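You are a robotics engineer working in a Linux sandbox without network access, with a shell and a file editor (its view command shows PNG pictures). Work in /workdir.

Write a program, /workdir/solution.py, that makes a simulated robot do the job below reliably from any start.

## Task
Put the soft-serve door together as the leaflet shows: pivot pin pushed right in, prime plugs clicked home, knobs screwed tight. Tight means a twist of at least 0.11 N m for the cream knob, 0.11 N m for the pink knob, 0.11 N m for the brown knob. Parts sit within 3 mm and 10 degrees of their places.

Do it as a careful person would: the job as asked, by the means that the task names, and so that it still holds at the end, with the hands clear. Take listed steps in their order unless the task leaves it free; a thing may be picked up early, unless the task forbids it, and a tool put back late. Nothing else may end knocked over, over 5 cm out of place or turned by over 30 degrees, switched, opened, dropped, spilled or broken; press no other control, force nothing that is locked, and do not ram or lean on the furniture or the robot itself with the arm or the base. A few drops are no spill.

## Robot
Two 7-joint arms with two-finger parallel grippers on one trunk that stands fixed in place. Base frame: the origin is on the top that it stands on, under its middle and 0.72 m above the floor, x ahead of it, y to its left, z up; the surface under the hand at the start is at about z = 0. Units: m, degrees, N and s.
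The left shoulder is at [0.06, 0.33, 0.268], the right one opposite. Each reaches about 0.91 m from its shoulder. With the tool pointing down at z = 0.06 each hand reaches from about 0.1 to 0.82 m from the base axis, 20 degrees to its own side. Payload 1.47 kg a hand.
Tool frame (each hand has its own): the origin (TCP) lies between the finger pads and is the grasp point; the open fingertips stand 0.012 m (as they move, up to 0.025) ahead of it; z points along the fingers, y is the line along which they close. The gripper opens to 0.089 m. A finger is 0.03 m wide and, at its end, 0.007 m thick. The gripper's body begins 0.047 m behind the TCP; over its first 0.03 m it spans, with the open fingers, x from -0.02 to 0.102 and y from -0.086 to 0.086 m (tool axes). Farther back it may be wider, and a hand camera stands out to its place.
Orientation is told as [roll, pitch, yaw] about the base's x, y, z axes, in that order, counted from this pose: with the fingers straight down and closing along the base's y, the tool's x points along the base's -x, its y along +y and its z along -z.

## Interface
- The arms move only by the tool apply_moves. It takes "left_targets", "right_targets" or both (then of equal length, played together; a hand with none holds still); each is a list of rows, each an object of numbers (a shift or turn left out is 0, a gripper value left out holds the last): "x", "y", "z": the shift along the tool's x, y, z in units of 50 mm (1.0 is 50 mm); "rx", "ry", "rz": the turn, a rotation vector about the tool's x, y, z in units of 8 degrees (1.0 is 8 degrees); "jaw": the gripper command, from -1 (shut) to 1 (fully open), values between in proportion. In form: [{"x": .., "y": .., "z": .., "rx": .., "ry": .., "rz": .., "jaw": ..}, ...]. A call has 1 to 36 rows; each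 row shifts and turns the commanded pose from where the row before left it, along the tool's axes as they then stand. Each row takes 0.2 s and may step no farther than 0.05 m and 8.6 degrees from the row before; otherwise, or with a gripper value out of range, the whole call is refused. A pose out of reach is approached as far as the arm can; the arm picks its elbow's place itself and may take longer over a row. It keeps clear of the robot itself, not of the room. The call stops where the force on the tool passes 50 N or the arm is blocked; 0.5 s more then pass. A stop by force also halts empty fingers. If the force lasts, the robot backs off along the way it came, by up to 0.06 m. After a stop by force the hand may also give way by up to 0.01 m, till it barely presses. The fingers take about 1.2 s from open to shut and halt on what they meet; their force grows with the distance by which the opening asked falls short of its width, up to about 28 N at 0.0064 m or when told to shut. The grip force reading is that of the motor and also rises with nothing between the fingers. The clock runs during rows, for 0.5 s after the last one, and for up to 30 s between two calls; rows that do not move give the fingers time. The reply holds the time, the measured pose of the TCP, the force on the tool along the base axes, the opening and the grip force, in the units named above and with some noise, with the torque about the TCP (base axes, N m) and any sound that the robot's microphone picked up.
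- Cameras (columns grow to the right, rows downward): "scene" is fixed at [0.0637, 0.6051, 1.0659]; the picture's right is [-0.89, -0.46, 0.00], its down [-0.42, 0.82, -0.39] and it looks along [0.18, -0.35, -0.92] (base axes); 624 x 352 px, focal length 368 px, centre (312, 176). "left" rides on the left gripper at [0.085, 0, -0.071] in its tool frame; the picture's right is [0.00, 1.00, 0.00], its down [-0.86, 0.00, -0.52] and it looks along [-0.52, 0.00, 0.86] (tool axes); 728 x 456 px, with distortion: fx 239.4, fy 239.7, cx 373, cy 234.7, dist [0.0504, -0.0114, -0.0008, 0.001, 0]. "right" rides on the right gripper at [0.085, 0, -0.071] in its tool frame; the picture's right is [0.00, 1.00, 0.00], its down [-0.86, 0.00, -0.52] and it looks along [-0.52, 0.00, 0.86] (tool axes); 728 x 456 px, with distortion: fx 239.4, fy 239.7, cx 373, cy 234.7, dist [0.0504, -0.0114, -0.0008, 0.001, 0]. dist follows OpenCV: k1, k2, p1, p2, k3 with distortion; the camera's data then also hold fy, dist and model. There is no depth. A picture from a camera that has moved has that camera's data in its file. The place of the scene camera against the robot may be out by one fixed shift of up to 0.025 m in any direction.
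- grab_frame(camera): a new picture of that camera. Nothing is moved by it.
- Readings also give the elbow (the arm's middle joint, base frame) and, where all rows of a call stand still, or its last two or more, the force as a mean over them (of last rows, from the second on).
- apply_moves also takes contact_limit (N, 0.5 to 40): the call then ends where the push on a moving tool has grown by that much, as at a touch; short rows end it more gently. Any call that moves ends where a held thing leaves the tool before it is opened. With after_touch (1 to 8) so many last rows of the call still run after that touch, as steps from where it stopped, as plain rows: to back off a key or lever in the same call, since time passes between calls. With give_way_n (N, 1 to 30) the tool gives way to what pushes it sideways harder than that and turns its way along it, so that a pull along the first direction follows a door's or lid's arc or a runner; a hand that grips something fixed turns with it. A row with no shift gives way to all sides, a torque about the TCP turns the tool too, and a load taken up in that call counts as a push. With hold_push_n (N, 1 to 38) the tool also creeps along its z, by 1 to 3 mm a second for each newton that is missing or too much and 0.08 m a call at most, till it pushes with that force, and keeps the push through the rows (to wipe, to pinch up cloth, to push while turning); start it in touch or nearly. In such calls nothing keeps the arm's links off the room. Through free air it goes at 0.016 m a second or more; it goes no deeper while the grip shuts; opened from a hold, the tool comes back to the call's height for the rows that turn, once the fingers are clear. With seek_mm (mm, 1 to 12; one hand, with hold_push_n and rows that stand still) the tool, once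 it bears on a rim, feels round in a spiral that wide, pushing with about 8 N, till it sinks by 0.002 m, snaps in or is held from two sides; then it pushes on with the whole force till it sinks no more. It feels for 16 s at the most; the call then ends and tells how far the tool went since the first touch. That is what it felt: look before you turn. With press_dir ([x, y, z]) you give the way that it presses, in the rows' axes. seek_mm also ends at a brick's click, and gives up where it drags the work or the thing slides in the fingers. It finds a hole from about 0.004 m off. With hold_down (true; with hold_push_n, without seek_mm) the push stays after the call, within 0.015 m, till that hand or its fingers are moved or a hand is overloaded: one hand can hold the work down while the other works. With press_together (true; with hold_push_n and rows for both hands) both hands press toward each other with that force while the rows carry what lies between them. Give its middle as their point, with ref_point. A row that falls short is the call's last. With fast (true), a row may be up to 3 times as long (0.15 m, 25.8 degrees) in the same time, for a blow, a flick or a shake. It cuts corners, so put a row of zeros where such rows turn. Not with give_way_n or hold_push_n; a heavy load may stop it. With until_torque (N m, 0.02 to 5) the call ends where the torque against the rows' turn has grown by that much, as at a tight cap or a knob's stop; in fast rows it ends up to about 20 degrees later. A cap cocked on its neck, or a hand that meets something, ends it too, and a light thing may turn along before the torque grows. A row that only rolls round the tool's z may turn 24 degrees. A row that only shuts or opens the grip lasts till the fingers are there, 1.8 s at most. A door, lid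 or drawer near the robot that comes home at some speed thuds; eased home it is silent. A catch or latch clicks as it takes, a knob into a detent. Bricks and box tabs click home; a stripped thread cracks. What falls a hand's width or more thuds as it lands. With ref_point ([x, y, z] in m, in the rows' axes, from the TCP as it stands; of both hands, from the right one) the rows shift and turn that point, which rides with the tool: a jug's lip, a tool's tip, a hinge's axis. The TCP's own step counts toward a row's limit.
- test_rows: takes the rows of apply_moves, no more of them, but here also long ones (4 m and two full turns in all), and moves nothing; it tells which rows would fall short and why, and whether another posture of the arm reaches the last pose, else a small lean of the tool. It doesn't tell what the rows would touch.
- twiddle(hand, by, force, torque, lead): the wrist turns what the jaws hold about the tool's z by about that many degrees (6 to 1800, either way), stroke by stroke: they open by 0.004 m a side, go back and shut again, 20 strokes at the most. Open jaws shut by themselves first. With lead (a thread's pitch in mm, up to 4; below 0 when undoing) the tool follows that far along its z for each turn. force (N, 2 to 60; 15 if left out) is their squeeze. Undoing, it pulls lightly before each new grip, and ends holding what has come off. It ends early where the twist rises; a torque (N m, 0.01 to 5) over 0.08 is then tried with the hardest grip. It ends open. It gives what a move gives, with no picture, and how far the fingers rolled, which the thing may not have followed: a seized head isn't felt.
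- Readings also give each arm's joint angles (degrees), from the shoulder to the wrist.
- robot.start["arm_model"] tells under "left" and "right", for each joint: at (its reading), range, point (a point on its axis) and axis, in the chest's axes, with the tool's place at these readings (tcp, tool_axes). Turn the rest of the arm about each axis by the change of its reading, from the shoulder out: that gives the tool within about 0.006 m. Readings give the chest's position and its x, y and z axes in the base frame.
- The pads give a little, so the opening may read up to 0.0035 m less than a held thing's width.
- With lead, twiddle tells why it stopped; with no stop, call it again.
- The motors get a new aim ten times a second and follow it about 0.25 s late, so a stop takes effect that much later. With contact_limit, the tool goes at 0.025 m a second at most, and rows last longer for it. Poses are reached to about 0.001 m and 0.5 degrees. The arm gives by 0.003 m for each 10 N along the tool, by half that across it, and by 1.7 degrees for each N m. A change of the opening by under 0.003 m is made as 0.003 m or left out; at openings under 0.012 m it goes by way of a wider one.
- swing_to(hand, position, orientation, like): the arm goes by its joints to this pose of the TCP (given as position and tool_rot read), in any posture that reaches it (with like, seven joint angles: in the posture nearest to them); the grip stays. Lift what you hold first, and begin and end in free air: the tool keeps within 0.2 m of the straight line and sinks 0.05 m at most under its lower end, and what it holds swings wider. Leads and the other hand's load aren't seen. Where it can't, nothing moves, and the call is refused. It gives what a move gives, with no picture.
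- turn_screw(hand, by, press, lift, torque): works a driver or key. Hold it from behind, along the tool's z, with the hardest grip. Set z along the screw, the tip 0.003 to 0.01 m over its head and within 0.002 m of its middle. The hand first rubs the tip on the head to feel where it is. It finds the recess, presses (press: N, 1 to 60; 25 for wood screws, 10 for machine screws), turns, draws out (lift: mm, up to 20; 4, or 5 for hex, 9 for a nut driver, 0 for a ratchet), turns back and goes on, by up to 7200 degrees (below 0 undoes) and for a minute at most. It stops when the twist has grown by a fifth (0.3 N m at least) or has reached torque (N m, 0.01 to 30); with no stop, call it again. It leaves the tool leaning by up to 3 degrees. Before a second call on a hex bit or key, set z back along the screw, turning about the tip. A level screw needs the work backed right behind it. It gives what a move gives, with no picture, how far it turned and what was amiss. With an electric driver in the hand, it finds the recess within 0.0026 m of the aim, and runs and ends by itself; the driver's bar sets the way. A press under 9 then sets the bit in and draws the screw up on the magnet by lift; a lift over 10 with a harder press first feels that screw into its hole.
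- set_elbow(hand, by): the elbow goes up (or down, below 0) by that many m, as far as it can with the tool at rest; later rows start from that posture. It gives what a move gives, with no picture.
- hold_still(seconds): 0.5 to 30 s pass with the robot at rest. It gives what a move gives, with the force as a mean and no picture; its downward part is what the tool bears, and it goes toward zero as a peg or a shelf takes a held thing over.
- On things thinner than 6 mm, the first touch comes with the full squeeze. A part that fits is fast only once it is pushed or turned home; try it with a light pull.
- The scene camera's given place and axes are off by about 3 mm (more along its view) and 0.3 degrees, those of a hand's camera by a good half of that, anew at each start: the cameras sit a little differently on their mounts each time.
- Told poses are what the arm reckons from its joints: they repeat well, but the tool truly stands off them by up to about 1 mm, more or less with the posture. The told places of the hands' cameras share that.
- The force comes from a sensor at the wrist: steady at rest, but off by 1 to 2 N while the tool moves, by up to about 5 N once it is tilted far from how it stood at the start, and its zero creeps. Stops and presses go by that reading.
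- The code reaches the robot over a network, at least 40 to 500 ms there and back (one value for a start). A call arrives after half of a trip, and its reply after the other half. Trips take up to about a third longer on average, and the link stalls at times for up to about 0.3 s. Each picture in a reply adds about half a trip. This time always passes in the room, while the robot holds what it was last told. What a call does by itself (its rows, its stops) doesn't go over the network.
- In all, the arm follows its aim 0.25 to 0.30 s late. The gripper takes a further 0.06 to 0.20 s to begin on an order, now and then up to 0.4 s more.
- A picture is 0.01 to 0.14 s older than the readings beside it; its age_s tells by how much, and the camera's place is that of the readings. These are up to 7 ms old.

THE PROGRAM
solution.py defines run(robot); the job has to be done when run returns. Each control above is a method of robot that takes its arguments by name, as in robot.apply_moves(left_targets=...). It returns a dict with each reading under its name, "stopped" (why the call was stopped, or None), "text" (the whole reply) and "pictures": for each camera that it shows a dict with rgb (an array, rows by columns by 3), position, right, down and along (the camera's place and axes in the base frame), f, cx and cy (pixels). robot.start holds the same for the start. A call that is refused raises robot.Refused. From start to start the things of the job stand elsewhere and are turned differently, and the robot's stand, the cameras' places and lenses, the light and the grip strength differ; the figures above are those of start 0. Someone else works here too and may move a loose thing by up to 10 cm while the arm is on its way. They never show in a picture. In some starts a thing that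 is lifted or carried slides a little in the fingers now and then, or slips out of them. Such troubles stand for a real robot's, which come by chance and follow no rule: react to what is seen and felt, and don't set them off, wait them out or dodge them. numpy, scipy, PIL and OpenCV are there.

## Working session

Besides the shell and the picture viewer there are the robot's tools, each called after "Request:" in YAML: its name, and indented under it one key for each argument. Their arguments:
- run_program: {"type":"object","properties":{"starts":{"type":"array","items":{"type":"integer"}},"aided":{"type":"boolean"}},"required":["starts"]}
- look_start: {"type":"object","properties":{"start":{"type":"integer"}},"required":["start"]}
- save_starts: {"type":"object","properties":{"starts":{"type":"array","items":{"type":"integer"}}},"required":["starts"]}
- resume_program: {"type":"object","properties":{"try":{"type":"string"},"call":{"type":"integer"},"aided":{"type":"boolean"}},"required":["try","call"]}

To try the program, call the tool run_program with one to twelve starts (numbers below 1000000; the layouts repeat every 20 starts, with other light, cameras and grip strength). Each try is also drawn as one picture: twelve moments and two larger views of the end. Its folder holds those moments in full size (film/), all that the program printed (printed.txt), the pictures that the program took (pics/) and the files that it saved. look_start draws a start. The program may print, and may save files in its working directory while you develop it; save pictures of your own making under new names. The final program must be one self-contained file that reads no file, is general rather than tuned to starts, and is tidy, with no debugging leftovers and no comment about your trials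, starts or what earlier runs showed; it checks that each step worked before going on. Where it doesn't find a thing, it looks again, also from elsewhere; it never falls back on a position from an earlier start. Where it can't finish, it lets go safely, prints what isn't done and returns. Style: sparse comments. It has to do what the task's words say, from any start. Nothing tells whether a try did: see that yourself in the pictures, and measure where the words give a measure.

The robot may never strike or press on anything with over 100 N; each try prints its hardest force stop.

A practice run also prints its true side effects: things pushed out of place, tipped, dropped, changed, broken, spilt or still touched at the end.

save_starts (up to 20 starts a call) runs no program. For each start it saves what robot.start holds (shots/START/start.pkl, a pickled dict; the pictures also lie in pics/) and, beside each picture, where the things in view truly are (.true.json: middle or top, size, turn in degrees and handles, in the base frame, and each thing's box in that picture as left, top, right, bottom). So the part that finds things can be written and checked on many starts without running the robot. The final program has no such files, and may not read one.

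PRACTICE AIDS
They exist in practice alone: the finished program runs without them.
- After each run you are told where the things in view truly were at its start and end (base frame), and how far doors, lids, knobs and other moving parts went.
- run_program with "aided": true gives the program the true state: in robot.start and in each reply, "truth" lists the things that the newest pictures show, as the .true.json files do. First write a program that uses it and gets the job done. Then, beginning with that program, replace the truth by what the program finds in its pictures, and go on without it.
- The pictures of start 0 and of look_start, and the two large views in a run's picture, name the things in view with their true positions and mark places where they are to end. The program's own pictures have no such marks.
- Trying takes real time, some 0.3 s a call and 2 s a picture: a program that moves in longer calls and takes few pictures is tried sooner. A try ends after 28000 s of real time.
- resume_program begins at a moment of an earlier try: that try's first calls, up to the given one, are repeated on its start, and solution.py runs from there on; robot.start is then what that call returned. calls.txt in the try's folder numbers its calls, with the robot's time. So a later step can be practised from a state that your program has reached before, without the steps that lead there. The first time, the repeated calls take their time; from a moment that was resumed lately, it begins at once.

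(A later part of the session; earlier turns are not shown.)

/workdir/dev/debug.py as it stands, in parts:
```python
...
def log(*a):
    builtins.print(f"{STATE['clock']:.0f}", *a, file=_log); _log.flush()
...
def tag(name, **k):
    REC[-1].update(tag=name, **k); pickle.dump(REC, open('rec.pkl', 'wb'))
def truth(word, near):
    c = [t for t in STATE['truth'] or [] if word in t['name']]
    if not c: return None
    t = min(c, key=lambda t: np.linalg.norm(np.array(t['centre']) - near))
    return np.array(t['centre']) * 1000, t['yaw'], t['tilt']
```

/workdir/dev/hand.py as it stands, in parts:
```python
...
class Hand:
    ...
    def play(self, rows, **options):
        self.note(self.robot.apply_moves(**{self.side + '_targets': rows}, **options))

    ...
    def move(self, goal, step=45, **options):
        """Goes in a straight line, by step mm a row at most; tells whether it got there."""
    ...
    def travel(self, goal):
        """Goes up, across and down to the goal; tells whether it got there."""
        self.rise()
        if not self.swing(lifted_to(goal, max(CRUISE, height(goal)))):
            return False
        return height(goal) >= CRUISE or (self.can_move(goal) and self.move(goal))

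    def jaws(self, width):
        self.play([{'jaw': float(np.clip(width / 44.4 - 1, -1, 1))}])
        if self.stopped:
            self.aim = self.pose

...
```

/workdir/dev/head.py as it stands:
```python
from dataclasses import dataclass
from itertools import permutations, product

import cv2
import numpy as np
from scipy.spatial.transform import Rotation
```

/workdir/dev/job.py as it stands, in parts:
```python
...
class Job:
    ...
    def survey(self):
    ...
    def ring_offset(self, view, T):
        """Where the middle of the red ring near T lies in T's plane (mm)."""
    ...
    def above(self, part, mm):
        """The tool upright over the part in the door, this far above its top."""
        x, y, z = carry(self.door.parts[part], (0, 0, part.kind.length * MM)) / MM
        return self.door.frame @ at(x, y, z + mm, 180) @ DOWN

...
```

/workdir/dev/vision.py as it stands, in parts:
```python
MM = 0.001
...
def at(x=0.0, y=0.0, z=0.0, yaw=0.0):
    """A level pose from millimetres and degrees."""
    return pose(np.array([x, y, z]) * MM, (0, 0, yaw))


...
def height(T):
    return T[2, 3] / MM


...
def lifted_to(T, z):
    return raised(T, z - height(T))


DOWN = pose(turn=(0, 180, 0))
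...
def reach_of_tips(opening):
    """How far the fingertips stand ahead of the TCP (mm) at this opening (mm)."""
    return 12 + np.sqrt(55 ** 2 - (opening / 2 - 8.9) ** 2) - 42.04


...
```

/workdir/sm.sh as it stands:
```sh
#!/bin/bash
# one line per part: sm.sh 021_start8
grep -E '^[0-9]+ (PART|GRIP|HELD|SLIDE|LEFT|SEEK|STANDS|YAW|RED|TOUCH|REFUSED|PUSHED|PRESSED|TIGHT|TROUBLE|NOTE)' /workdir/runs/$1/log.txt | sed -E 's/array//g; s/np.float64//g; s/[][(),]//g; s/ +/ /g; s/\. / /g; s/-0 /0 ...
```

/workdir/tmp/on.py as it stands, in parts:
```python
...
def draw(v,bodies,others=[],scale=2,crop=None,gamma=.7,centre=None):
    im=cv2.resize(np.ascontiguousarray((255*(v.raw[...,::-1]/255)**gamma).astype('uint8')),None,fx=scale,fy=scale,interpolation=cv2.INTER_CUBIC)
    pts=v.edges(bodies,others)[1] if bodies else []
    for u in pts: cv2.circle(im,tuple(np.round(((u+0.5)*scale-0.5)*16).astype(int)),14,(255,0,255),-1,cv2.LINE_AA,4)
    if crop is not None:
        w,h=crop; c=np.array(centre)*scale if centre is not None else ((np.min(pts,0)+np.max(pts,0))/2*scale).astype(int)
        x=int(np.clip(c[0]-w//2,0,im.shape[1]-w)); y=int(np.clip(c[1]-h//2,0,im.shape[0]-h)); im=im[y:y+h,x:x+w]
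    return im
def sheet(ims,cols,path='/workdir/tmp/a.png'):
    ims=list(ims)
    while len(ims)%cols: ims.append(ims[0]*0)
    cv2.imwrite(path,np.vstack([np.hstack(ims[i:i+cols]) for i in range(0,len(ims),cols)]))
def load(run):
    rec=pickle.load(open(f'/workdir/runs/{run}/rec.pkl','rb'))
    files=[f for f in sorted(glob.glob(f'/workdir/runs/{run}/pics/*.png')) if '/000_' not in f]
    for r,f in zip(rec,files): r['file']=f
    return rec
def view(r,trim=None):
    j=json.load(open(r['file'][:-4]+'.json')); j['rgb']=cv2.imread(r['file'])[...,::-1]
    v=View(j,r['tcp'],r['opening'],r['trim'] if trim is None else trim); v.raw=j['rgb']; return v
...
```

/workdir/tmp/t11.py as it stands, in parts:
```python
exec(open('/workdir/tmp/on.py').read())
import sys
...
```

```bash
cd /workdir && cat dev/vision.py dev/models.py tmp/on.py
```

```text
MM = 0.001
X, Y, Z = np.eye(3)


def pose(p=(0, 0, 0), turn=(0, 0, 0)):
    """A 4 x 4 pose from a place (m) and a rotation vector (degrees)."""
    T = np.eye(4)
    T[:3, :3] = Rotation.from_rotvec(np.radians(turn)).as_matrix()
    T[:3, 3] = p
    return T


def at(x=0.0, y=0.0, z=0.0, yaw=0.0):
    """A level pose from millimetres and degrees."""
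    return pose(np.array([x, y, z]) * MM, (0, 0, yaw))


def nudge(v):
    """A small pose change: three shifts (mm) and three turns (degrees)."""
    return pose(np.asarray(v[:3]) * MM, v[3:])


def inv(T):
    out = np.eye(4)
    out[:3, :3] = T[:3, :3].T
    out[:3, 3] = -T[:3, :3].T @ T[:3, 3]
    return out


def carry(T, points):
    return np.asarray(points) @ T[:3, :3].T + T[:3, 3]


def apart(A, B):
    """B as seen from A: shifts in mm, turns in degrees."""
    D = inv(A) @ B
    return np.r_[D[:3, 3] / MM, np.degrees(Rotation.from_matrix(D[:3, :3]).as_rotvec())]


def heading(T):
    return np.degrees(np.arctan2(T[1, 0], T[0, 0]))


def height(T):
    return T[2, 3] / MM


def raised(T, mm):
    return at(z=mm) @ T


def lifted_to(T, z):
    return raised(T, z - height(T))


DOWN = pose(turn=(0, 180, 0))
CRUISE = 330
MOUNT = at(85, 0, -71) @ pose(turn=(0, -31.2, 0)) @ at(yaw=90)


class Shape:
    """Edges to match in pictures, and the solids that hide edges. Given in mm."""

    def __init__(self, spacing=3.0):
        self.spacing = spacing
        self.marks = np.zeros((0, 6))
        self.flanks = np.zeros((0, 5))
        self.boxes = []
        self.drums = []

    def line(self, a, b):
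        a, b = np.array(a, float), np.array(b, float)
        n = max(1, int(np.linalg.norm(b - a) / self.spacing))
        points = a + np.outer((np.arange(n) + 1) / (n + 1), b - a)
        self.marks = np.r_[self.marks, np.c_[points, np.tile((b - a) / np.linalg.norm(b - a), (n, 1))]]
        return self

    def loop(self, *corners):
        for a, b in zip(corners, corners[1:] + corners[:1]):
            self.line(a, b)
        return self

    def frame(self, x0, x1, y0, y1, z):
        return self.loop((x0, y0, z), (x1, y0, z), (x1, y1, z), (x0, y1, z))

    def ring(self, centre, r, u=X, v=Y):
        a = np.linspace(0, 2 * np.pi, max(16, 4 * int(2 * r / self.spacing)), endpoint=False)[:, None]
        self.marks = np.r_[self.marks, np.c_[centre + r * (np.cos(a) * u + np.sin(a) * v), np.cos(a) * v - np.sin(a) * u]]
        return self

    def solid(self, x0, x1, y0, y1, z0, z1):
        self.boxes.append(np.sort([[x0, y0, z0], [x1, y1, z1]], axis=0))
        return self

    def box(self, x0, x1, y0, y1, z0, z1, foot=False):
        for x in (x0, x1):
            for y in (y0, y1):
                self.line((x, y, z0), (x, y, z1))
        for z in (z0, z1) if foot else (z1,):
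            self.frame(x0, x1, y0, y1, z)
        return self.solid(x0, x1, y0, y1, z0, z1)

    def lathe(self, *profile, x=0.0, y=0.0):
        """A body of revolution about z, from (radius, height) pairs going upward."""
        for (r0, z0), (r1, z1) in zip(profile, profile[1:]):
            if z1 > z0:
                n = max(1, int(1.5 * np.hypot(r1 - r0, z1 - z0) / self.spacing))
                t = (np.arange(n) + 0.5) / n
                rows = [(x, y, r0 + s * (r1 - r0), z0 + s * (z1 - z0), (r1 - r0) / (z1 - z0)) for s in t]
                self.flanks = np.r_[self.flanks, rows]
                self.drums.append((x, y, min(r0, r1), z0, z1))
        return self

    def edges(self, eye):
        """Edge points and tangents (m) for an eye in the shape's frame, and which of them can show."""
        x, y, r, z, k = self.flanks.T
        ex, ey, ez = eye / MM
        c = (r + k * (ez - z)) / np.hypot(ex - x, ey - y)
        out, real = [self.marks], [np.ones(len(self.marks), bool)]
        for side in (-1, 1):
            a = np.arctan2(ey - y, ex - x) + side * np.arccos(np.clip(c, -1, 1))
            out.append(np.c_[x + r * np.cos(a), y + r * np.sin(a), z, k * np.cos(a), k * np.sin(a), np.ones(len(z))])
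            real.append(np.abs(c) < 0.98)
        out = np.vstack(out)
        return out[:, :3] * MM, out[:, 3:], np.concatenate(real)

    def hides(self, eye, points, grow=-0.25):
        """Which points lie behind this shape's solids, made larger by grow (mm)."""
        o = eye / MM
        d = points / MM - o
        d[np.abs(d) < 1e-9] = 1e-9
        hidden = np.zeros(len(points), bool)
        for lo, hi in self.boxes:
            a, b = (lo - grow - o) / d, (hi + grow - o) / d
            near, far = np.minimum(a, b).max(1), np.maximum(a, b).min(1)
            hidden |= (near < far) & (near < 1) & (far > 0)
        dd = d[:, 0] ** 2 + d[:, 1] ** 2
        for x, y, r, z0, z1 in self.drums:
            mid = -(d[:, :2] @ (o[:2] - (x, y))) / dd
            gap = mid ** 2 - (np.sum((o[:2] - (x, y)) ** 2) - (r + grow) ** 2) / dd
            half = np.sqrt(np.maximum(gap, 0))
            a, b = (z0 - grow - o[2]) / d[:, 2], (z1 + grow - o[2]) / d[:, 2]
            near, far = np.maximum(mid - half, np.minimum(a, b)), np.minimum(mid + half, np.maximum(a, b))
            hidden |= (gap > 0) & (near < far) & (near < 1) & (far > 0)
        return hidden

    def gap(self, points, upright):
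        """How far (mm) the points stay from the solids. The room under upright ones can't be reached and counts as solid."""
        p, gaps, below = points / MM, [99.0], 999 * upright
        for lo, hi in self.boxes:
            gaps.append(np.linalg.norm(np.maximum(np.maximum(lo - below * Z - p, p - hi), 0), axis=1).min())
        for x, y, r, z0, z1 in self.drums:
            across, along = np.hypot(p[:, 0] - x, p[:, 1] - y) - r, np.maximum(z0 - below - p[:, 2], p[:, 2] - z1)
            gaps.append(np.hypot(np.maximum(across, 0), np.maximum(along, 0)).min())
        return min(gaps)


def reach_of_tips(opening):
    """How far the fingertips stand ahead of the TCP (mm) at this opening (mm)."""
    return 12 + np.sqrt(55 ** 2 - (opening / 2 - 8.9) ** 2) - 42.04


def hand_shape(opening):
    half, tip = opening / 2, reach_of_tips(opening)
    shape = Shape().solid(-30, 30, -90, 90, -90, -49)
    for s in (-1, 1):
        shape.solid(-16, 16, s * (half + 0.2), s * (half + 9), tip - 45, tip)
        shape.solid(-14, 14, s * (half + 1), s * (half + 14), tip - 60, tip - 17)
        shape.solid(-20, 20, s * (half + 1), s * 90, -75, tip - 43)
    return shape


def hand_outline(opening):
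    """Points (m) on the hand's underside: those of the fingers, and those of the rest."""
    half, tip = opening / 2, reach_of_tips(opening)
    fingers = Shape()
    body = Shape(5).frame(-26, 30, -53, 53, -46).frame(-34, 34, -54, 54, -80).frame(-58, -34, -18, 18, -82).frame(72, 112, -20, 20, -66)
    for s in (-1, 1):
        fingers.frame(-15.5, 15.5, s * half, s * (half + 7.5), tip).frame(-15.5, 15.5, s * half, s * (half + 13), tip - 12)
        fingers.frame(-16, 16, s * half, s * (half + 17), tip - 45)
        for x in (-7, 7):
            body.line((x, s * (half + 17), tip - 45), (x, s * (56 + 0.45 * opening), -36 - 0.25 * opening))
    return fingers.marks[:, :3] * MM, body.marks[:, :3] * MM


class View:
    """One picture of a hand camera, with the hand's state when it was taken."""

    def __init__(self, pic, tcp, opening, trim):
        self.rgb = cv2.GaussianBlur(pic['rgb'].astype(np.float32) / 255, (0, 0), 0.6)
        u, _, vt = np.linalg.svd(np.c_[pic['right'], pic['down'], pic['along']])
        self.tool = pose(tcp)
        self.tool[:3, :3] = u @ vt @ MOUNT[:3, :3].T
        self.eye = self.tool @ MOUNT @ trim
        self.hand = hand_shape(opening), self.tool
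        self.focal = np.array([pic['f'], pic.get('fy', pic['f'])])
        self.centre = np.array([pic['cx'], pic['cy']])
        self.dist = np.array(pic.get('dist', np.zeros(5)), float)

    def pixels(self, local):
        """Pixels of points given in the camera's frame."""
        k1, k2, p1, p2, k3 = self.dist
        x, y = np.clip(local[..., :2] / np.maximum(local[..., 2:], 1e-3), -1.9, 1.9).T
        r2 = x * x + y * y
        s = 1 + r2 * (k1 + r2 * (k2 + r2 * k3))
        bent = np.array([x * s + 2 * p1 * x * y + p2 * (r2 + 2 * x * x), y * s + p1 * (r2 + 2 * y * y) + 2 * p2 * x * y])
        return bent.T * self.focal + self.centre

    def project(self, points):
        return self.pixels(carry(inv(self.eye), points))

    def inside(self, uv, margin=6):
        h, w = self.rgb.shape[:2]
        return (uv[..., 0] > margin) & (uv[..., 0] < w - margin) & (uv[..., 1] > margin) & (uv[..., 1] < h - margin)

    def sample(self, uv, image=None):
        image = self.rgb if image is None else image
        flat = uv.reshape(-1, 2).astype(np.float32)
        pad = np.r_[flat, np.zeros((-len(flat) % 512, 2), np.float32)].reshape(-1, 512, 2)
        out = cv2.remap(image, pad, None, cv2.INTER_LINEAR, borderMode=cv2.BORDER_REPLICATE)
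        return out.reshape((-1,) + image.shape[2:])[:len(flat)].reshape(uv.shape[:-1] + image.shape[2:])

    def contrast(self, uv, normal, offsets):
        """Edge strength across each point's normal, at each offset (px)."""
        tangent = normal[:, ::-1] * (1, -1)
        s = np.r_[offsets[0] - 0.5, offsets, offsets[-1] + 0.5]
        grid = uv[:, None, None] + s[:, None, None] * normal[:, None, None] + np.array([[-1.5], [0], [1.5]]) * tangent[:, None, None]
        colour = self.sample(grid).mean(2)
        step = colour[:, 2:] - colour[:, :-2]
        grey = step.mean(2)
        tint = np.linalg.norm(step - grey[..., None], axis=2)
        return np.hypot(grey, 1.5 * tint) / (colour[:, 1:-1].mean(2) + 0.25)

    def rays(self, uv):
        K = np.array([[self.focal[0], 0, self.centre[0]], [0, self.focal[1], self.centre[1]], [0, 0, 1]])
        flat = cv2.undistortPoints(np.reshape(uv, (-1, 1, 2)).astype(float), K, self.dist)[:, 0]
        return np.c_[flat, np.ones(len(flat))] @ self.eye[:3, :3].T

    def covered(self, points, bodies):
        hidden = np.zeros(len(points), bool)
        for shape, T in bodies + [self.hand]:
            hidden |= shape.hides(carry(inv(T), self.eye[:3, 3]), carry(inv(T), points))
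        return hidden

    def clear_pixels(self):
        """A mask of the picture that is 1 where the hand is not in the way."""
        h, w = self.rgb.shape[:2]
        uv = np.stack(np.meshgrid(np.arange(2, w, 4), np.arange(2, h, 4)), -1)
        free = ~self.covered(self.eye[:3, 3] + self.rays(uv), []).reshape(uv.shape[:2])
        return cv2.resize(cv2.erode(free.astype(np.uint8), np.ones((3, 3))), (w, h)).astype(np.float32)

    def edges(self, bodies, others):
        """The bodies' edge points that show here, with their pixels and normals."""
        points, tangents = [], []
        for shape, T in bodies:
            p, t, real = shape.edges(carry(inv(T), self.eye[:3, 3]))
            points.append(carry(T, p[real]))
            tangents.append(t[real] @ T[:3, :3].T)
        points, tangents = np.vstack(points), np.vstack(tangents)
        uv = self.project(points)
        normal = (self.project(points + tangents * 1e-4) - uv)[:, ::-1] * (1, -1)
        length = np.linalg.norm(normal, axis=1)
        keep = self.inside(uv) & (length > 0.02) & (carry(inv(self.eye), points)[:, 2] > 0.03)
        keep &= ~self.covered(points, bodies + others)
        return points[keep], uv[keep], normal[keep] / length[keep, None]

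    def nearest_edges(self, uv, normal, reach):
        """For each point, the offset (px) of the likeliest edge within reach, and its strength from 0 to 1."""
        s = np.arange(-reach - 0.5, reach + 0.51, 0.5)
        g = self.contrast(uv, normal, s)
        peaks = (g[:, 1:-1] >= g[:, :-2]) & (g[:, 1:-1] > g[:, 2:])
        merit = peaks * np.sqrt(g[:, 1:-1]) * np.exp(-0.5 * (s[1:-1] / (0.6 * reach)) ** 2)
        k, i = merit.argmax(1) + 1, np.arange(len(uv))
        a, b, c = g[i, k - 1], g[i, k], g[i, k + 1]
        found = peaks.any(1)
        return found * (s[k] + 0.25 * (a - c) / np.minimum(a - 2 * b + c, -1e-9)), found * np.clip((b - 0.03) / 0.08, 0, 1)

    def hits(self, uv, normal):
        """For each point, how surely an edge runs through it, from 0 to 1."""
        if not len(uv):
            return np.zeros(0)
        offset, strength = self.nearest_edges(uv, normal, 2)
        return np.minimum(2 * strength, 1) / (1 + (offset / 1.1) ** 4)


def placed(members, frame):
    return [(shape, frame @ T) for shape, T in members]


def support(views, bodies, others=()):
    """The share of the bodies' visible edges that the pictures confirm, and how many points that rests on."""
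    hits = [hit for view in views for hit in view.hits(*view.edges(bodies, list(others))[1:])]
    return (np.mean(hits) if hits else 0.0), len(hits)


def held_support(views, shape, T):
    """The share of a held shape's edges that show in all views."""
    _, uv, normal = views[0].edges([(shape, T)], [])
    return np.min([view.hits(uv, normal) for view in views], 0).sum() / (len(uv) + 5)


def scan(views, shape, moved, values, others=()):
    """How well the shape shows at the pose moved(value), for each value, going by the edges that shift with it.

    An edge has to show at the same pixels in all views, as those of a held thing do while the background changes.
    """
    view, scores = views[0], []
    for value in values:
        T = moved(value)
        points, uv, normal = view.edges([(shape, T)], list(others))
        shift = view.project(carry(moved(value + 1) @ inv(T), points)) - uv
        weight = np.clip(np.abs((shift * normal).sum(1)) / 0.4, 0, 1) ** 2
        scores.append(np.min([v.hits(uv, normal) for v in views], 0) @ weight / (weight.sum() + 1))
    return np.array(scores)


def fit(views, members, frame, sigma, others=(), reaches=(6, 4, 3, 2, 1.5), trim_sigma=(1e-6,) * 6):
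    """Moves the frame till its members' edges lie on those in the pictures.

    sigma is how far it may be off, as for nudge. With trim_sigma the camera's seat on its mount is found too.
    """
    start, trim = frame, np.eye(4)
    prior = 1 / np.square(np.r_[sigma, trim_sigma])
    steps = [nudge(0.01 * e) for e in np.eye(6)]
    for reach in reaches:
        rows = [np.zeros((0, 14))]
        for view in views:
            points, uv, normal = view.edges(placed(members, frame), list(others))
            if len(uv):
                own, seen = carry(inv(frame), points), carry(inv(view.eye), points)
                moved = [view.project(carry(frame @ D, own)) for D in steps] + [view.pixels(carry(inv(D), seen)) for D in steps]
                rows.append(np.c_[(((np.array(moved) - uv) * normal).sum(2) / 0.01).T, np.transpose(view.nearest_edges(uv, normal, reach))])
        rows = np.vstack(rows)
        J, offset, strength = rows[:, :12], rows[:, 12], rows[:, 13]
        step, drift = np.zeros(12), np.r_[apart(start, frame), apart(np.eye(4), trim)]
        for _ in range(8):
            weight = strength / (1 + ((offset - J @ step) / (0.25 * reach)) ** 2)
            step = np.linalg.solve(J.T @ (J * weight[:, None]) + np.diag(prior), J.T @ (weight * offset) - prior * drift)
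        frame, trim = frame @ nudge(step[:6]), trim @ nudge(step[6:])
        for view in views:
            view.eye = view.eye @ nudge(step[6:])
    return frame, trim


def greenness(rgb):
    r, g, b = np.moveaxis(rgb, -1, 0)
    return np.clip(((g - np.maximum(r, b)) / (g + 0.04) - 0.06) / 0.1, 0, 1)


def redness(rgb):
    r, g, b = np.moveaxis(rgb, -1, 0)
    return np.clip(((r - np.maximum(g, b)) / (r + 0.04) - 0.2) / 0.15, 0, 1)


def plan_edges(views, grid, z):
    """The pictures' edges laid on the plane at height z: a map for each of eight directions, and one of greenness."""
    maps, green, count = 0, 0, 0
    points = np.c_[grid.reshape(-1, 2), np.full(grid[..., 0].size, z * MM)]
    for view in views:
        uv = view.project(points).reshape(grid.shape)
        ahead = (carry(inv(view.eye), points)[:, 2] > 0.03).reshape(grid.shape[:2])
        seen = view.inside(uv) * ahead * view.sample(uv, view.clear_pixels())
        top = view.sample(uv)
        dx, dy = np.gradient(top / (cv2.blur(top.mean(2), (5, 5))[..., None] + 0.25), axis=(0, 1))
        tensor = (dx * dx - dy * dy).sum(2) + 2j * (dx * dy).sum(2)
        strength = np.minimum(np.sqrt(np.abs(tensor)) / 0.07, 1)
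        turned = np.array([strength * np.cos(np.angle(tensor) - k * np.pi / 4) for k in range(8)], np.float32)
        maps = maps + seen * np.array([cv2.GaussianBlur(m, (0, 0), 0.8) for m in turned])
        green, count = green + seen * greenness(top), count + seen
    return (maps / np.maximum(count, 1)).astype(np.float32), (green / np.maximum(count, 1)).astype(np.float32)


def locate(views, members, middle, span, yaws, plate=None, cell=2 * MM):
    """The level poses within span of middle at which the members' upper edges match best.

    plate is a green face (x0, x1, y0, y1, z) that has to show there too.
    """
    marks = np.vstack([np.c_[carry(T, s.marks[:, :3] * MM), s.marks[:, 3:] @ T[:3, :3].T] for s, T in members])
    marks = marks[np.abs(marks[:, 5]) < 0.01]
    marks = marks[::len(marks) // 500 + 1]
    pad = int(np.linalg.norm(marks[:, :2], axis=1).max() / cell) + 2
    nx, ny = (np.array(span) / cell).astype(int)
    grid = middle + cell * np.moveaxis(np.mgrid[-nx - pad:nx + pad + 1, -ny - pad:ny + pad + 1], 0, -1)
    levels = np.round(marks[:, 2] / MM / 2) * 2
    maps = {z: plan_edges(views, grid, z)[0] for z in np.unique(levels)}
    green = plan_edges(views, grid, plate[4])[1] if plate else None

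    def window(image, point):
        i, j = np.round(point[:2] / cell).astype(int) + pad
        return image[i:i + 2 * nx + 1, j:j + 2 * ny + 1]

    found = []
    for yaw in yaws:
        turn = at(yaw=yaw)
        across = np.round((np.degrees(np.arctan2(marks[:, 4], marks[:, 3])) + yaw + 90) / 22.5).astype(int) % 8
        score = sum(window(maps[z][k], p) for z, k, p in zip(levels, across, carry(turn, marks[:, :3]))) / len(marks)
        if plate:
            spots = [(x * MM, y * MM, 0) for x in np.linspace(*plate[:2], 9)[1::2] for y in np.linspace(*plate[2:4], 13)[1::2]]
            score *= np.minimum(sum(window(green, p) for p in carry(turn, spots)) / len(spots) / 0.5, 1)
        i, j = np.unravel_index(score.argmax(), score.shape)
        found.append((score[i, j], pose((*grid[i + pad, j + pad], 0)) @ turn))
    return sorted(found, key=lambda f: -f[0])[:3]


def door_shape():
    s = Shape(4).frame(-21.4, 21.7, -120, 120, 125).solid(-21.4, 21.7, -120, 120, 65, 125)
    for y in (-55, 0, 55):
        s.ring((0, y, 125), 17.6)
    for side in (-1, 1):
        s.ring((2, side * 102, 124.6), 5.05)
        s.box(-46.3, -21.3, side * 8.8, side * 46.2, 138, 158.3).box(-46.3, -21.3, side * 63.8, side * 78, 138, 158.3)
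        s.box(35.7, 49.8, side * 24, side * 86, 119, 134).frame(40.9, 44.5, side * 29.6, side * 80.2, 134)
        s.solid(36, 45, side * 124, side * 151, 0, 107)
    return s.solid(-46, -22.3, -78, 78, 112, 138).solid(26, 36, -140, 140, 20, 124).solid(-30, 56, -152, 152, 0, 4)


def seal_rack_shape():
    s = Shape(4).box(-30, 30, -85, 85, 3, 11)
    for y in (-55, 0, 55):
        s.box(-23.5, 23.5, y - 4, y + 4, 11, 19)
    return s


def valve_shape():
    s = Shape(2.5).lathe((9, 2), (9, 53), (12.4, 55), (12.4, 65.5), (12.4, 82)).ring((0, 0, 82), 12.4)
    s.drums.pop()
    for side in (-1, 1):
        y = side * 4.05
        s.loop((-11.7, y, 65.5), (11.7, y, 65.5), (11.7, y, 82), (-11.7, y, 82))
        s.solid(-9, 9, y, side * 8, 65.5, 82).solid(-5, 5, y, side * 11.5, 65.5, 82)
    s.marks = s.marks[np.abs(s.marks[:, 1]) > 4]
    for z in (2, 10.6, 12.6, 44.5, 46.5):
        s.ring((0, 0, z), 9)
    return s


DOOR = door_shape()
SEAL_RACK = seal_rack_shape()
VALVE_RACK = Shape(4).box(-75, 85, -85, 85, 3, 41.6)
LEVER_RACK = Shape(4).box(-70, 140, -90, 90, 3, 15).box(-65, -45, -80, 80, 15, 35)
SEAL = Shape(3).ring((0, 0, 2), 17).ring((0, 0, 2), 12.4)
LINER = Shape(3).lathe((11.9, 14), (11.9, 81), (17, 81), (17, 90)).ring((0, 0, 90), 17).ring((0, 0, 81), 17).ring((0, 0, 90), 9.3).ring((0, 0, 14), 11.9)
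VALVE = valve_shape()
LEVER = (Shape(2).box(-9, 9, -8, 8, 0, 21, foot=True).box(9, 40, -3, 3, 12, 19.5, foot=True)
         .lathe((5.5, 21), (5.5, 60.5), (2.7, 60.5), (2.7, 71)).ring((0, 0, 60.5), 5.4))
PIN = Shape(3).lathe((2.8, 0), (2.8, 154), (9, 154), (9, 174)).ring((0, 0, 154), 9).ring((0, 0, 174), 9)
CARD = Shape(3).box(-1.5, 1.5, -25, 25, 0, 60, foot=True)
PLUG = Shape(2).lathe((4.8, 1), (4.8, 22.6), (9, 22.6), (9, 39)).ring((0, 0, 40), 7.8).ring((0, 0, 22.6), 9).ring((0, 0, 1), 4.8)
KNOB = Shape(2.5).lathe((9, 0), (9, 12), (11.2, 21), (12.6, 29), (12.6, 41), (10.8, 45), (7.2, 47.5)).ring((0, 0, 0), 9)
import pickle, json, glob, time, re
for f in ('head','vision','models'): exec(open(f'/workdir/dev/{f}.py').read())
np.set_printoptions(precision=2,suppress=True,linewidth=170)
def recview(r,trim=np.eye(4)):
    v=View(r['pic'],r['position'],r['opening']*1000,trim); v.raw=r['pic']['rgb']; return v
def flat(T): return np.r_[T[:3,3]*1000,heading(T)]
def draw(v,bodies,others=[],scale=2,crop=None,gamma=.7,centre=None):
    im=cv2.resize(np.ascontiguousarray((255*(v.raw[...,::-1]/255)**gamma).astype('uint8')),None,fx=scale,fy=scale,interpolation=cv2.INTER_CUBIC)
    pts=v.edges(bodies,others)[1] if bodies else []
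    for u in pts: cv2.circle(im,tuple(np.round(((u+0.5)*scale-0.5)*16).astype(int)),14,(255,0,255),-1,cv2.LINE_AA,4)
    if crop is not None:
        w,h=crop; c=np.array(centre)*scale if centre is not None else ((np.min(pts,0)+np.max(pts,0))/2*scale).astype(int)
        x=int(np.clip(c[0]-w//2,0,im.shape[1]-w)); y=int(np.clip(c[1]-h//2,0,im.shape[0]-h)); im=im[y:y+h,x:x+w]
    return im
def sheet(ims,cols,path='/workdir/tmp/a.png'):
    ims=list(ims)
    while len(ims)%cols: ims.append(ims[0]*0)
    cv2.imwrite(path,np.vstack([np.hstack(ims[i:i+cols]) for i in range(0,len(ims),cols)]))
def load(run):
    rec=pickle.load(open(f'/workdir/runs/{run}/rec.pkl','rb'))
    files=[f for f in sorted(glob.glob(f'/workdir/runs/{run}/pics/*.png')) if '/000_' not in f]
    for r,f in zip(rec,files): r['file']=f
    return rec
def view(r,trim=None):
    j=json.load(open(r['file'][:-4]+'.json')); j['rgb']=cv2.imread(r['file'])[...,::-1]
    v=View(j,r['tcp'],r['opening'],r['trim'] if trim is None else trim); v.raw=j['rgb']; return v
SH=dict(seal=SEAL,liner=LINER,valve=VALVE,lever=LEVER,pin=PIN,card=CARD,plug=PLUG,knob=KNOB)
```

```bash
cd /workdir && for s in 1 3 11 19; do echo == $s; W=220 ./sm.sh 026_start$s; done
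```

```text
== 1

l seal:|H 0.8 0.1 0.6 0 0|RED 320 0.5 -0.5|L -0.1|RED 593 -1.3 0 |
m seal:|H 0.3 0.9 -0.3 0 0|RED 316 0.8 -0.9|L 0.2|RED 583 -1.2 -0.3|
r seal:GRIP 15 8 -5 4.9 -15 11 |H 0.6 -0.6 -0.5 1 2|RED 351 0.9 0.1|L 0.5|RED 603 -1.4 -0.5|
l liner:|H 0.6 0.4 -0.5 0 0|L -0.2|S -1.5 0.78 0.78 236 305 91 -90 0|
m liner:|H 0.7 0.5 -1 0 0|L -0.3|S -0.5 0.86 0.86 236 250 91 -90 0|
r liner:GRIP 0 6 0 66.1 0 0 |H -0.6 0.8 -0.2 0 0|L -0.1|S -0.5 0.93 0.93 236 195 91 -90 0|
l valve:|H 0 0.5 -0.8 0 1|L -0.4|S -1 0.67 0.67 236 305 122 -90 0|YAW -0.8|
m valve:|H -0.4 1 -0.7 0 0|L -0.4|S -1 0.8 0.8 236 250 122 -90 0|YAW -0.2|
r valve:GRIP 30 11 0 71.4 0 6 |H -0.3 0.9 -0.4 0 0|L 0.5|S -1.5 0.82 0.82 236 195 122 -92 0|YAW -2.2|S -0.5 0.79 0.79 236 195 122 -89 0|YAW 0.6|
l lever:|H -0.5 1.1 -0.5 0 0|L 3.2|SEEK -0.8|S 0.5 0.62 0.62 218 304 173 -90 0|
m lever:|H 0.1 -0.7 -0.5 0 0|L -0.9|S -1.5 0.81 0.81 219 250 173 -90 0|
r lever:|H -0.8 0.5 0.4 0 0|L -0.1|S -2 0.61 0.61 218 195 173 -90 0|
p pin:|H 0.5 0.9 0.4 17 90|L 1.4|PUSHED 0.1 -0.4 0.3 -0.1 0.4 0 |S 0 0.8 0.8 203 237 147 0 90|
v card:GRIP -90 0 0 59.9 0 0 |H 0.3 0.6 -0.4 0 0|L -0.1|S 41 0.45 0.44 280 305 152 -90 4|
c card:GRIP -90 0 0 70 0 0.|H 0.4 1.1 0.2 0 0|L 0.2|S 41.5 0.51 0.17 281 195 152 -90 6|PRESSED 1.3 0 -0.5 False|S 41.5 0.51 0.16 281 194 152 -90 6|PRESSED 1 0.1 -0.2 False|S 41.5 0.52 0.17 281 194 152 -90 6|PRESSED 1 0 -

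== 3

l seal:|H 0.8 0.2 -0.1 0 0|RED 318 -0.3 -0.4|L 0.3|RED 568 -1.2 0.6|
m seal:|H -0.2 0.2 0 0 0|RED 319 -0.3 -0.4|L 0.0|RED 558 -0.7 0.2|
r seal:|H 0.5 0.4 -0.4 0 0|RED 315 -0.4 -0.5|L -0.4|RED 556 -1.3 -0.8|
l liner:|H 0.7 0.2 -0.3 0 0|L -0.5|S -0.5 0.88 0.88 236 305 91 -90 0|
m liner:|H 0.5 0.8 -0.9 0 0|L -0.6|S -0.5 0.91 0.91 236 249 91 -90 0|
r liner:GRIP 30 6 0 52.4 -30 0 |H 0.2 0.5 -0.1 0 0|L 0.0|S -1 0.95 0.95 236 195 91 -120 0|
l valve:|H 0.1 0.2 -0.3 0 0|L 0.3|S -1.5 0.8 0.8 236 305 122 -90 0|YAW -0.1|
m valve:|H 0.6 0.8 -0.7 0 0|L -0.4|S -1 0.85 0.85 236 250 122 -90 0|YAW -0.1|
r valve:GRIP 50 11 0 68.4 0 8 |H -0.7 0.6 -1.5 0 0|L 0.5|S -1 0.82 0.82 236 195 122 -89 0|YAW 1.5|
l lever:|H 0.6 0.2 -0.4 0 0|L -0.8|S -1.5 0.84 0.84 219 305 173 -90 0|
m lever:|H 0.5 0.3 -0.5 0 0|L -0.6|S -0.5 0.82 0.82 218 250 173 -90 0|
r lever:|H 0 0.2 -0.4 1 0|L -0.2|S -2.5 0.66 0.66 219 195 173 -89 0|
p pin:|H 0.3 0 1.3 23 90|L 1.5|PUSHED -0.7 -0.8 -0.6 0.1 0.4 0.1|S -0.5 0.81 0.81 203 237 147 180 90|
v card:GRIP -90 0 0 59.9 0 0 |GRIP -90 -8 0 53 0 0.|GRIP -90 -16 0 46 0 0.|H 0.3 -0.6 0.3 0 0|L 0.2|S 0.5 0.87 0.87 278 305 152 -90 0|
c card:GRIP -90 0 0 70 0 0.|H 0 0.3 0.1 0 0|L 0.2|S -0.5 0.92 0.92 278 195 152 -90 0|
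l plug:|L 8.6|SEEK -5.7|PRESSED 1 0 -0.5 True|S 2 0.82 0.82|
r plug:GRIP 60 6 0 6.5 -60 12 |L 2.2|PRESSED 0.2 0.6 -7 False|S 6.5 0.72 0.51|PRESSED 0.3 0.3 -0.3 True|S 0 0.81 0.81|
c knob:|H -0.2 -0.1 0 0 0|L 0.3|TIGHT 2080|S 1 0.63 0.63 203 305 221 -90 0|
p knob:|L 0.1|TIGHT 2080|S 0.5 0.69 0.69 203 305 221 -90 0|
b knob:|L 0.2|TIGHT 2080|S -1 0.73 0.73 203 305 221 -90 0|

== 11

l seal:|H 0.1 0.4 3.8 0 2|RED 305 3.3 -0.5|L 3.2|HELD stuck -4.2 2.8 8 11 0|RED 141 20 -1.2|NOTE it is not to be seen||RED 0 0 0.|TROUBLE left seal it is not to be seen|

== 19

l seal:|H 0 0.6 -1 0 0|RED 339 0.1 -0.5|L -0.6|RED 578 -0.9 0.3|
m seal:|H -0.1 -0.2 0.3 0 0|RED 315 0.6 -0.8|L 0.3|RED 581 -1.5 -0.4|
r seal:|H 1 0.2 -0.4 0 0|RED 337 0.2 -0.4|L -0.5|RED 668 -5.1 2.5|NOTE it lies beside its seat||RED 0 0 0.|TROUBLE right seal it is not to be seen|
```

```bash
cd /workdir
sed -n '/PART left seal/,$p' runs/026_start11/log.txt | cut -c1-230 | head -70
```

```text
30 PART left seal
30 GRIP [ 0.  0.  0. 16.  0.  8.]
33     move<rise [ 238.9 -249.5  330.5    0.     0.1 -120.2] w 88.8 0.1 F [-0.2, 0.1, 0.0] q [ 61 -62 -18 141 -16  99 -10] 
36     swing<travel<approach [333.2 104.4 330.   -0.1  -0.  176.1] w 88.8 0.0 F [-0.5, -0.5, -0.3] q [60  7 -2 92  0 81 62] 
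38     move<travel [333.5 104.2 145.7   0.1  -0.  176. ] w 88.8 0.2 F [-0.2, 0.5, 0.6] q [ 58  14   0 114   0  52  62] 
40     jaws<approach [333.2 103.8 145.3   0.1  -0.  176. ] w 41.9 0.0 F [0.1, 0.0, 0.1] q [ 58  13   0 114   0  52  62] 
40     picture 5
40 REFIT [ 0.2 -1.9 -0.   0.  -0.   0.3] [0.84, 444.0] [1.0, 76.0] at [333.5 101.9  18.8  -3.6] (array([334., 102.,  21.]), -94.0, 0)
41     move<approach [333.5 102.2 145.2   0.1   0.  176.6] w 41.9 0.1 F [-0.1, 0.0, -0.1] q [ 58  13   0 115   0  52  61] 
45     move<approach [333.3 101.6  64.4   0.2  -0.  176.5] w 41.9 0.0 F [-0.1, 0.1, 0.4] q [ 58  21   0 118   0  40  61] 
45     picture 6
45 REFIT [-0.1 -0.7 -0.2  0.  -0.  -0.1] [0.65, 426.0] [0.8, 76.0] at [333.5 101.2  18.6  -3.7] (array([334., 102.,  21.]), -94.0, 0)
47     move<approach [333.5 102.   64.8   0.1   0.  176.5] w 41.9 0.1 F [-0.1, 0.1, -0.2] q [ 58  21   0 118   0  40  61] 
49     move<approach [333.6 101.3  39.7   0.1   0.  176.5] w 41.9 0.0 F [-0.2, 0.3, -0.1] q [ 58  24   0 119   0  37  61] 
50     jaws<pick [333.5 101.4  40.    0.1  -0.  176.3] w 20.5 2.0 F [-0.4, 0.2, 0.7] q [ 58  24   0 119   0  37  61] 
52     move<pick [333.4 101.2  52.2   0.1  -0.  176.3] w 20.5 1.8 F [-0.3, 0.0, 0.0] q [ 58  22   0 119   0  39  61] 
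54     move<rise [332.8 100.4 329.9   0.1  -0.  176.3] w 20.5 2.1 F [-0.3, 0.3, -0.3] q [56  6  2 93  0 81 62] 
56     swing<travel<insert [ 259.  -176.7  329.9   -0.1   -0.   179.8] w 20.5 1.6 F [-0.1, 0.1, 0.0] q [ 39 -45  -1 137  -1  88  39] 
56     picture 7
58     move<insert [ 235.9 -194.5  195.2    0.     0.   179.8] w 20.5 1.8 F [-0.4, 0.2, 0.0] q [ 39 -53  -1 163  -1  70  39] 
58     picture 8
58 HELD high [0.1 0.4 3.8] 0 2
58 RED 305 [ 3.3 -0.5]
61     move<insert [ 232.5 -194.5  164.8    0.1   -0.   179.9] w 20.5 1.3 F [-0.1, -0.1, 0.0] q [ 39 -52  -1 168  -1  64  39] 
61     picture 9
62     move<insert [ 232.  -194.3  160.8    0.1   -0.   179.9] w 20.8 1.3 F [0.3, -0.1, 0.0] q [ 39 -52  -1 168  -1  64  39] 
64     move<insert [ 231.9 -194.   154.4    0.1   -0.   179.9] w 20.1 0.0 F [-0.5, 0.0, 0.8] q [ 39 -51   0 169   0  62  39] stopped in row 5 (right hand): CONTACT
64 LEFT 3.2
64     picture 10
64 HELD stuck [-4.2  2.8  8. ] 11 0
66     move<insert [ 232.  -194.   164.8    0.     0.1  179.9] w 20.1 0.1 F [0.0, 0.0, -0.1] q [ 39 -52   0 168   0  64  39] 
67     move<insert [ 232.2 -194.5  194.8    0.     0.1  179.9] w 19.5 0.0 F [-0.1, 0.1, 0.3] q [ 39 -54   0 164   0  70  39] 
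68     move<insert [ 256.  -175.5  330.5    0.     0.1  179.9] w 19.5 0.1 F [0.1, -0.3, 0.1] q [ 39 -45   0 137   0  88  39] 
68     picture 11
71     move<insert [ 231.7 -194.5  194.7    0.1   -0.   179.9] w 20.1 0.1 F [0.0, 0.5, -0.1] q [ 39 -54   0 163   0  70  39] 
71     picture 12
71 RED 141 [20.  -1.2]
71 NOTE it is not to be seen
71 GRIP [ 0.  0.  0. 16.  0.  8.]
73     move<rise [ 231.7 -194.4  329.2   -0.1    0.2  179.9] w 20.1 0.1 F [-0.2, -0.1, -0.3] q [ 39 -52   0 141   0  91  39] 
76     swing<travel<recover [333.5 101.  329.9  -0.2   0.1 176.3] w 19.5 0.1 F [0.1, -0.1, 0.0] q [53  6  5 93  0 81 62] 
79     move<travel [333.1 101.9  99.8  -0.2   0.1 176.3] w 20.1 0.0 F [-0.2, 0.1, 0.0] q [ 56  17   2 118  -1  45  62] 
81     jaws<recover [333.2 101.8  99.6  -0.2   0.1 176.3] w 41.6 0.1 F [-0.2, 0.0, 0.1] q [ 56  17   2 118  -1  45  62] 
81     picture 13
81 RED 0 [0. 0.]
81 TROUBLE left seal it is not to be seen
81     picture 14
84     move<rise [333.2 101.4 330.8  -0.3   0.1 176.3] w 41.9 0.0 F [-0.2, 0.2, 0.3] q [54  6  4 93  0 81 62] 
86     swing<travel<run [ 295.4 -250.6  359.9    0.1   -0.1  179.7] w 41.9 0.1 F [0.0, 0.2, 0.2] q [ 18 -44   1 132   0  92  18] 
86     picture 15
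```

```bash
cd /workdir && cat > tmp/t12.py <<'E'
exec(open('/workdir/tmp/on.py').read())
import sys
ims=[]
for run,name in (('026_start11','left seal'),('026_start19','right seal')):
    rec=load(run)
    idx=[i for i,r in enumerate(rec) if r.get('part')==name]
    for i in range(idx[0],idx[-1]+1):
        r=rec[i]
        if r['tag'] in ('trouble','recover','cruise'): continue
        v=view(r)
        im=draw(v,[],scale=2.5,crop=(400,330),centre=(373,290 if r['tag']!='done' else 190))
        cv2.putText(im,f"{run[4:]} {i} {r['tag']}",(5,20),0,0.6,(0,255,255),2); ims.append(im)
sheet(ims,4)
E
python3 tmp/t12.py
```

```text
(no output)
```

View /workdir/tmp/a.png

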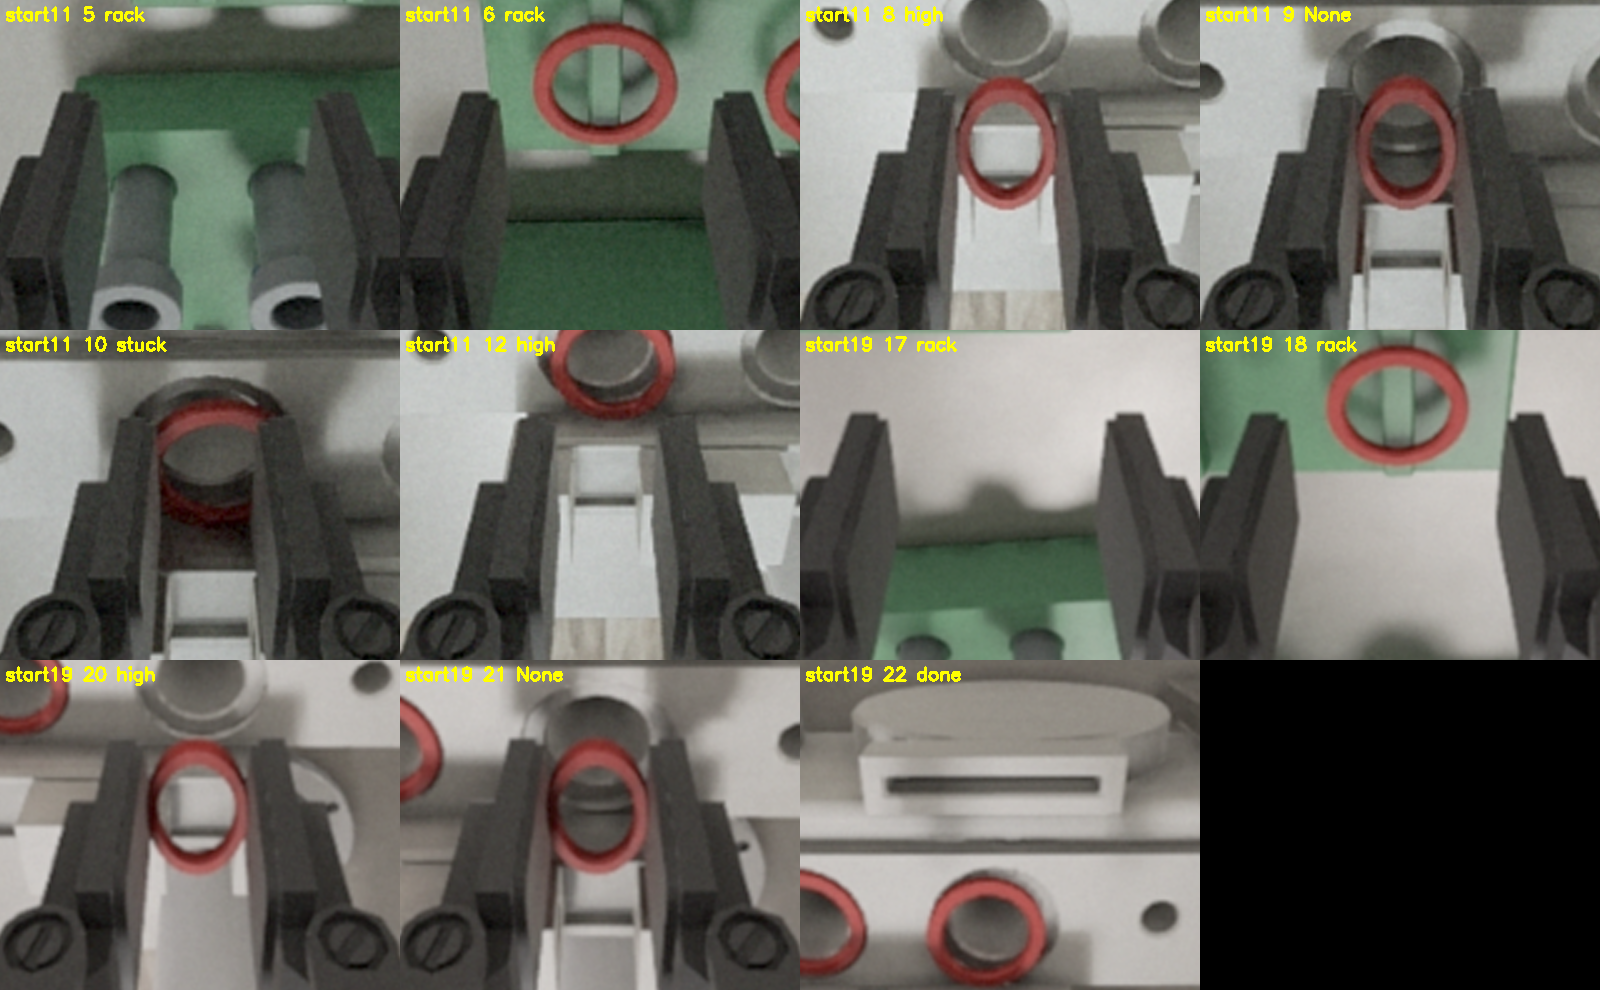

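```bash
cd /workdir && tail -2 runs/026_start19/calls.txt | cut -c1-150; tail -2 runs/026_start11/calls.txt | cut -c1-150; cat mk.sh; cat > dev/e17.py <<'E'


def run(robot):
    job = Job(robot)
    job.survey()
    hand, door = job.hand, job.door
    def look(part, name):
        hand.move(lifted_to(hand.aim, height(job.above(part, 75))))
        hand.move(job.above(part, 75))
        view = hand.look(); tag(name, part=part.name)
        T = door.frame @ part.seat
        try: off = job.ring_offset(view, T)
        except Lost: off = None
        t = truth('seal', T[:3, 3])
        log('RING', name, off, t and (t[0] - T[:3, 3] / MM, t[2]))
        return off
    def tips(part, x, y, z, w):
        return door.frame @ part.seat @ at(x, y, 3 + z + reach_of_tips(w), 180) @ DOWN
    def slide(part, a, b, w):
        hand.jaws(44)
        x = max(a[0], -4.5)
        hand.move(tips(part, x, a[1], 12, w))
        hand.move(tips(part, x, a[1], 0.5, w), 3, contact_limit=4)
        hand.jaws(w)
        hand.move(tips(part, x + b[0] - a[0], b[1], 0.5, w), 2, contact_limit=5)
        hand.play([{'jaw': v / 44.4 - 1} for v in (34, 38, 42)])
    hand.travel(door.frame @ at(0, 0, 230, 180) @ DOWN)
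    for part in job.todo[:3]:
        door.parts[part] = part.seat
        off = look(part, 'first')
        if off is None or np.linalg.norm(off + (1.2, 0)) < 2: continue
        slide(part, off + (1.2, 0), (0, 0), 30)
        off = look(part, 'slid')
        # take it out again and lay it off its seat to try once more
        break
E
./mk.sh head.py debug.py vision.py models.py hand.py job.py e17.py
```

```text
108 132.3 s swing_to
109 132.3 s grab_frame
53 85.9 s swing_to
54 86.2 s grab_frame
#!/bin/bash
cd /workdir/dev; cat "$@" > ../solution.py
```

Request:
resume_program:
  try: "026_start19"
  call: 109
  aided: true

```text
start 19: the program crashed; ended at 138 s after 5 calls; force stops 0; side effects: none; picture: runs/027_start19/film.png
truly, at the start (base frame, m): spout seal middle [0.432, 0.09, 0.021], turned -101.0 degrees; spout liner middle [0.232, 0.055, 0.052], turned -96.0 degrees; draw valve middle [0.178, 0.061, 0.048], turned -96.0 degrees; draw lever middle [0.107, -0.527, 0.042], turned -70.0 degrees; spout seal middle [0.421, 0.036, 0.021], turned -101.0 degrees; spout liner middle [0.226, 0.0, 0.052], turned -96.0 degrees; draw valve middle [0.172, 0.006, 0.048], turned -96.0 degrees; draw lever middle [0.126, -0.579, 0.042], turned -70.0 degrees; spout seal middle [0.411, -0.018, 0.021], turned -101.0 degrees; spout liner middle [0.22, -0.055, 0.052], turned -96.0 degrees; draw valve middle [0.166, -0.049, 0.048], turned -96.0 degrees; draw lever middle [0.144, -0.63, 0.042], turned -70.0 degrees; pivot pin middle [0.23, -0.544, 0.032], turned 34.0 degrees; vanilla card middle [0.073, -0.64, 0.045], turned -70.0 degrees; chocolate card middle [0.046, -0.565, 0.045], turned -70.0 degrees; cream knob middle [0.177, -0.56,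 0.039], turned -70.0 degrees
truly, at the end (base frame, m): spout seal middle [0.236, -0.194, 0.124], turned -90.0 degrees; spout liner middle [0.232, 0.055, 0.052], turned -96.0 degrees; draw valve middle [0.178, 0.061, 0.048], turned -96.0 degrees; draw lever middle [0.107, -0.527, 0.042], turned -70.0 degrees; spout seal middle [0.235, -0.251, 0.124], turned -92.0 degrees; spout liner middle [0.226, 0.0, 0.052], turned -96.0 degrees; draw valve middle [0.172, 0.006, 0.048], turned -96.0 degrees; draw lever middle [0.126, -0.579, 0.042], turned -70.0 degrees; spout seal middle [0.233, -0.302, 0.125], turned -85.0 degrees; spout liner middle [0.22, -0.055, 0.052], turned -96.0 degrees; draw valve middle [0.166, -0.049, 0.048], turned -96.0 degrees; draw lever middle [0.144, -0.63, 0.042], turned -70.0 degrees; pivot pin middle [0.23, -0.544, 0.032], turned 34.0 degrees; vanilla card middle [0.073, -0.64, 0.045], turned -70.0 degrees; chocolate card middle [0.046, -0.565, 0.045], turned -70.0 degrees; cream knob middle [0.177, -0.56, 0.039], turned -70.0 degrees
Traceback (most recent call last):
  File "solution.py", line 1095, in run
    job.survey()
    ~~~~~~~~~~^^
  File "solution.py", line 736, in survey
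    raise Trouble(f'the {rack.name} was not found')
<run_path>.Trouble: the seal rack was not found
```

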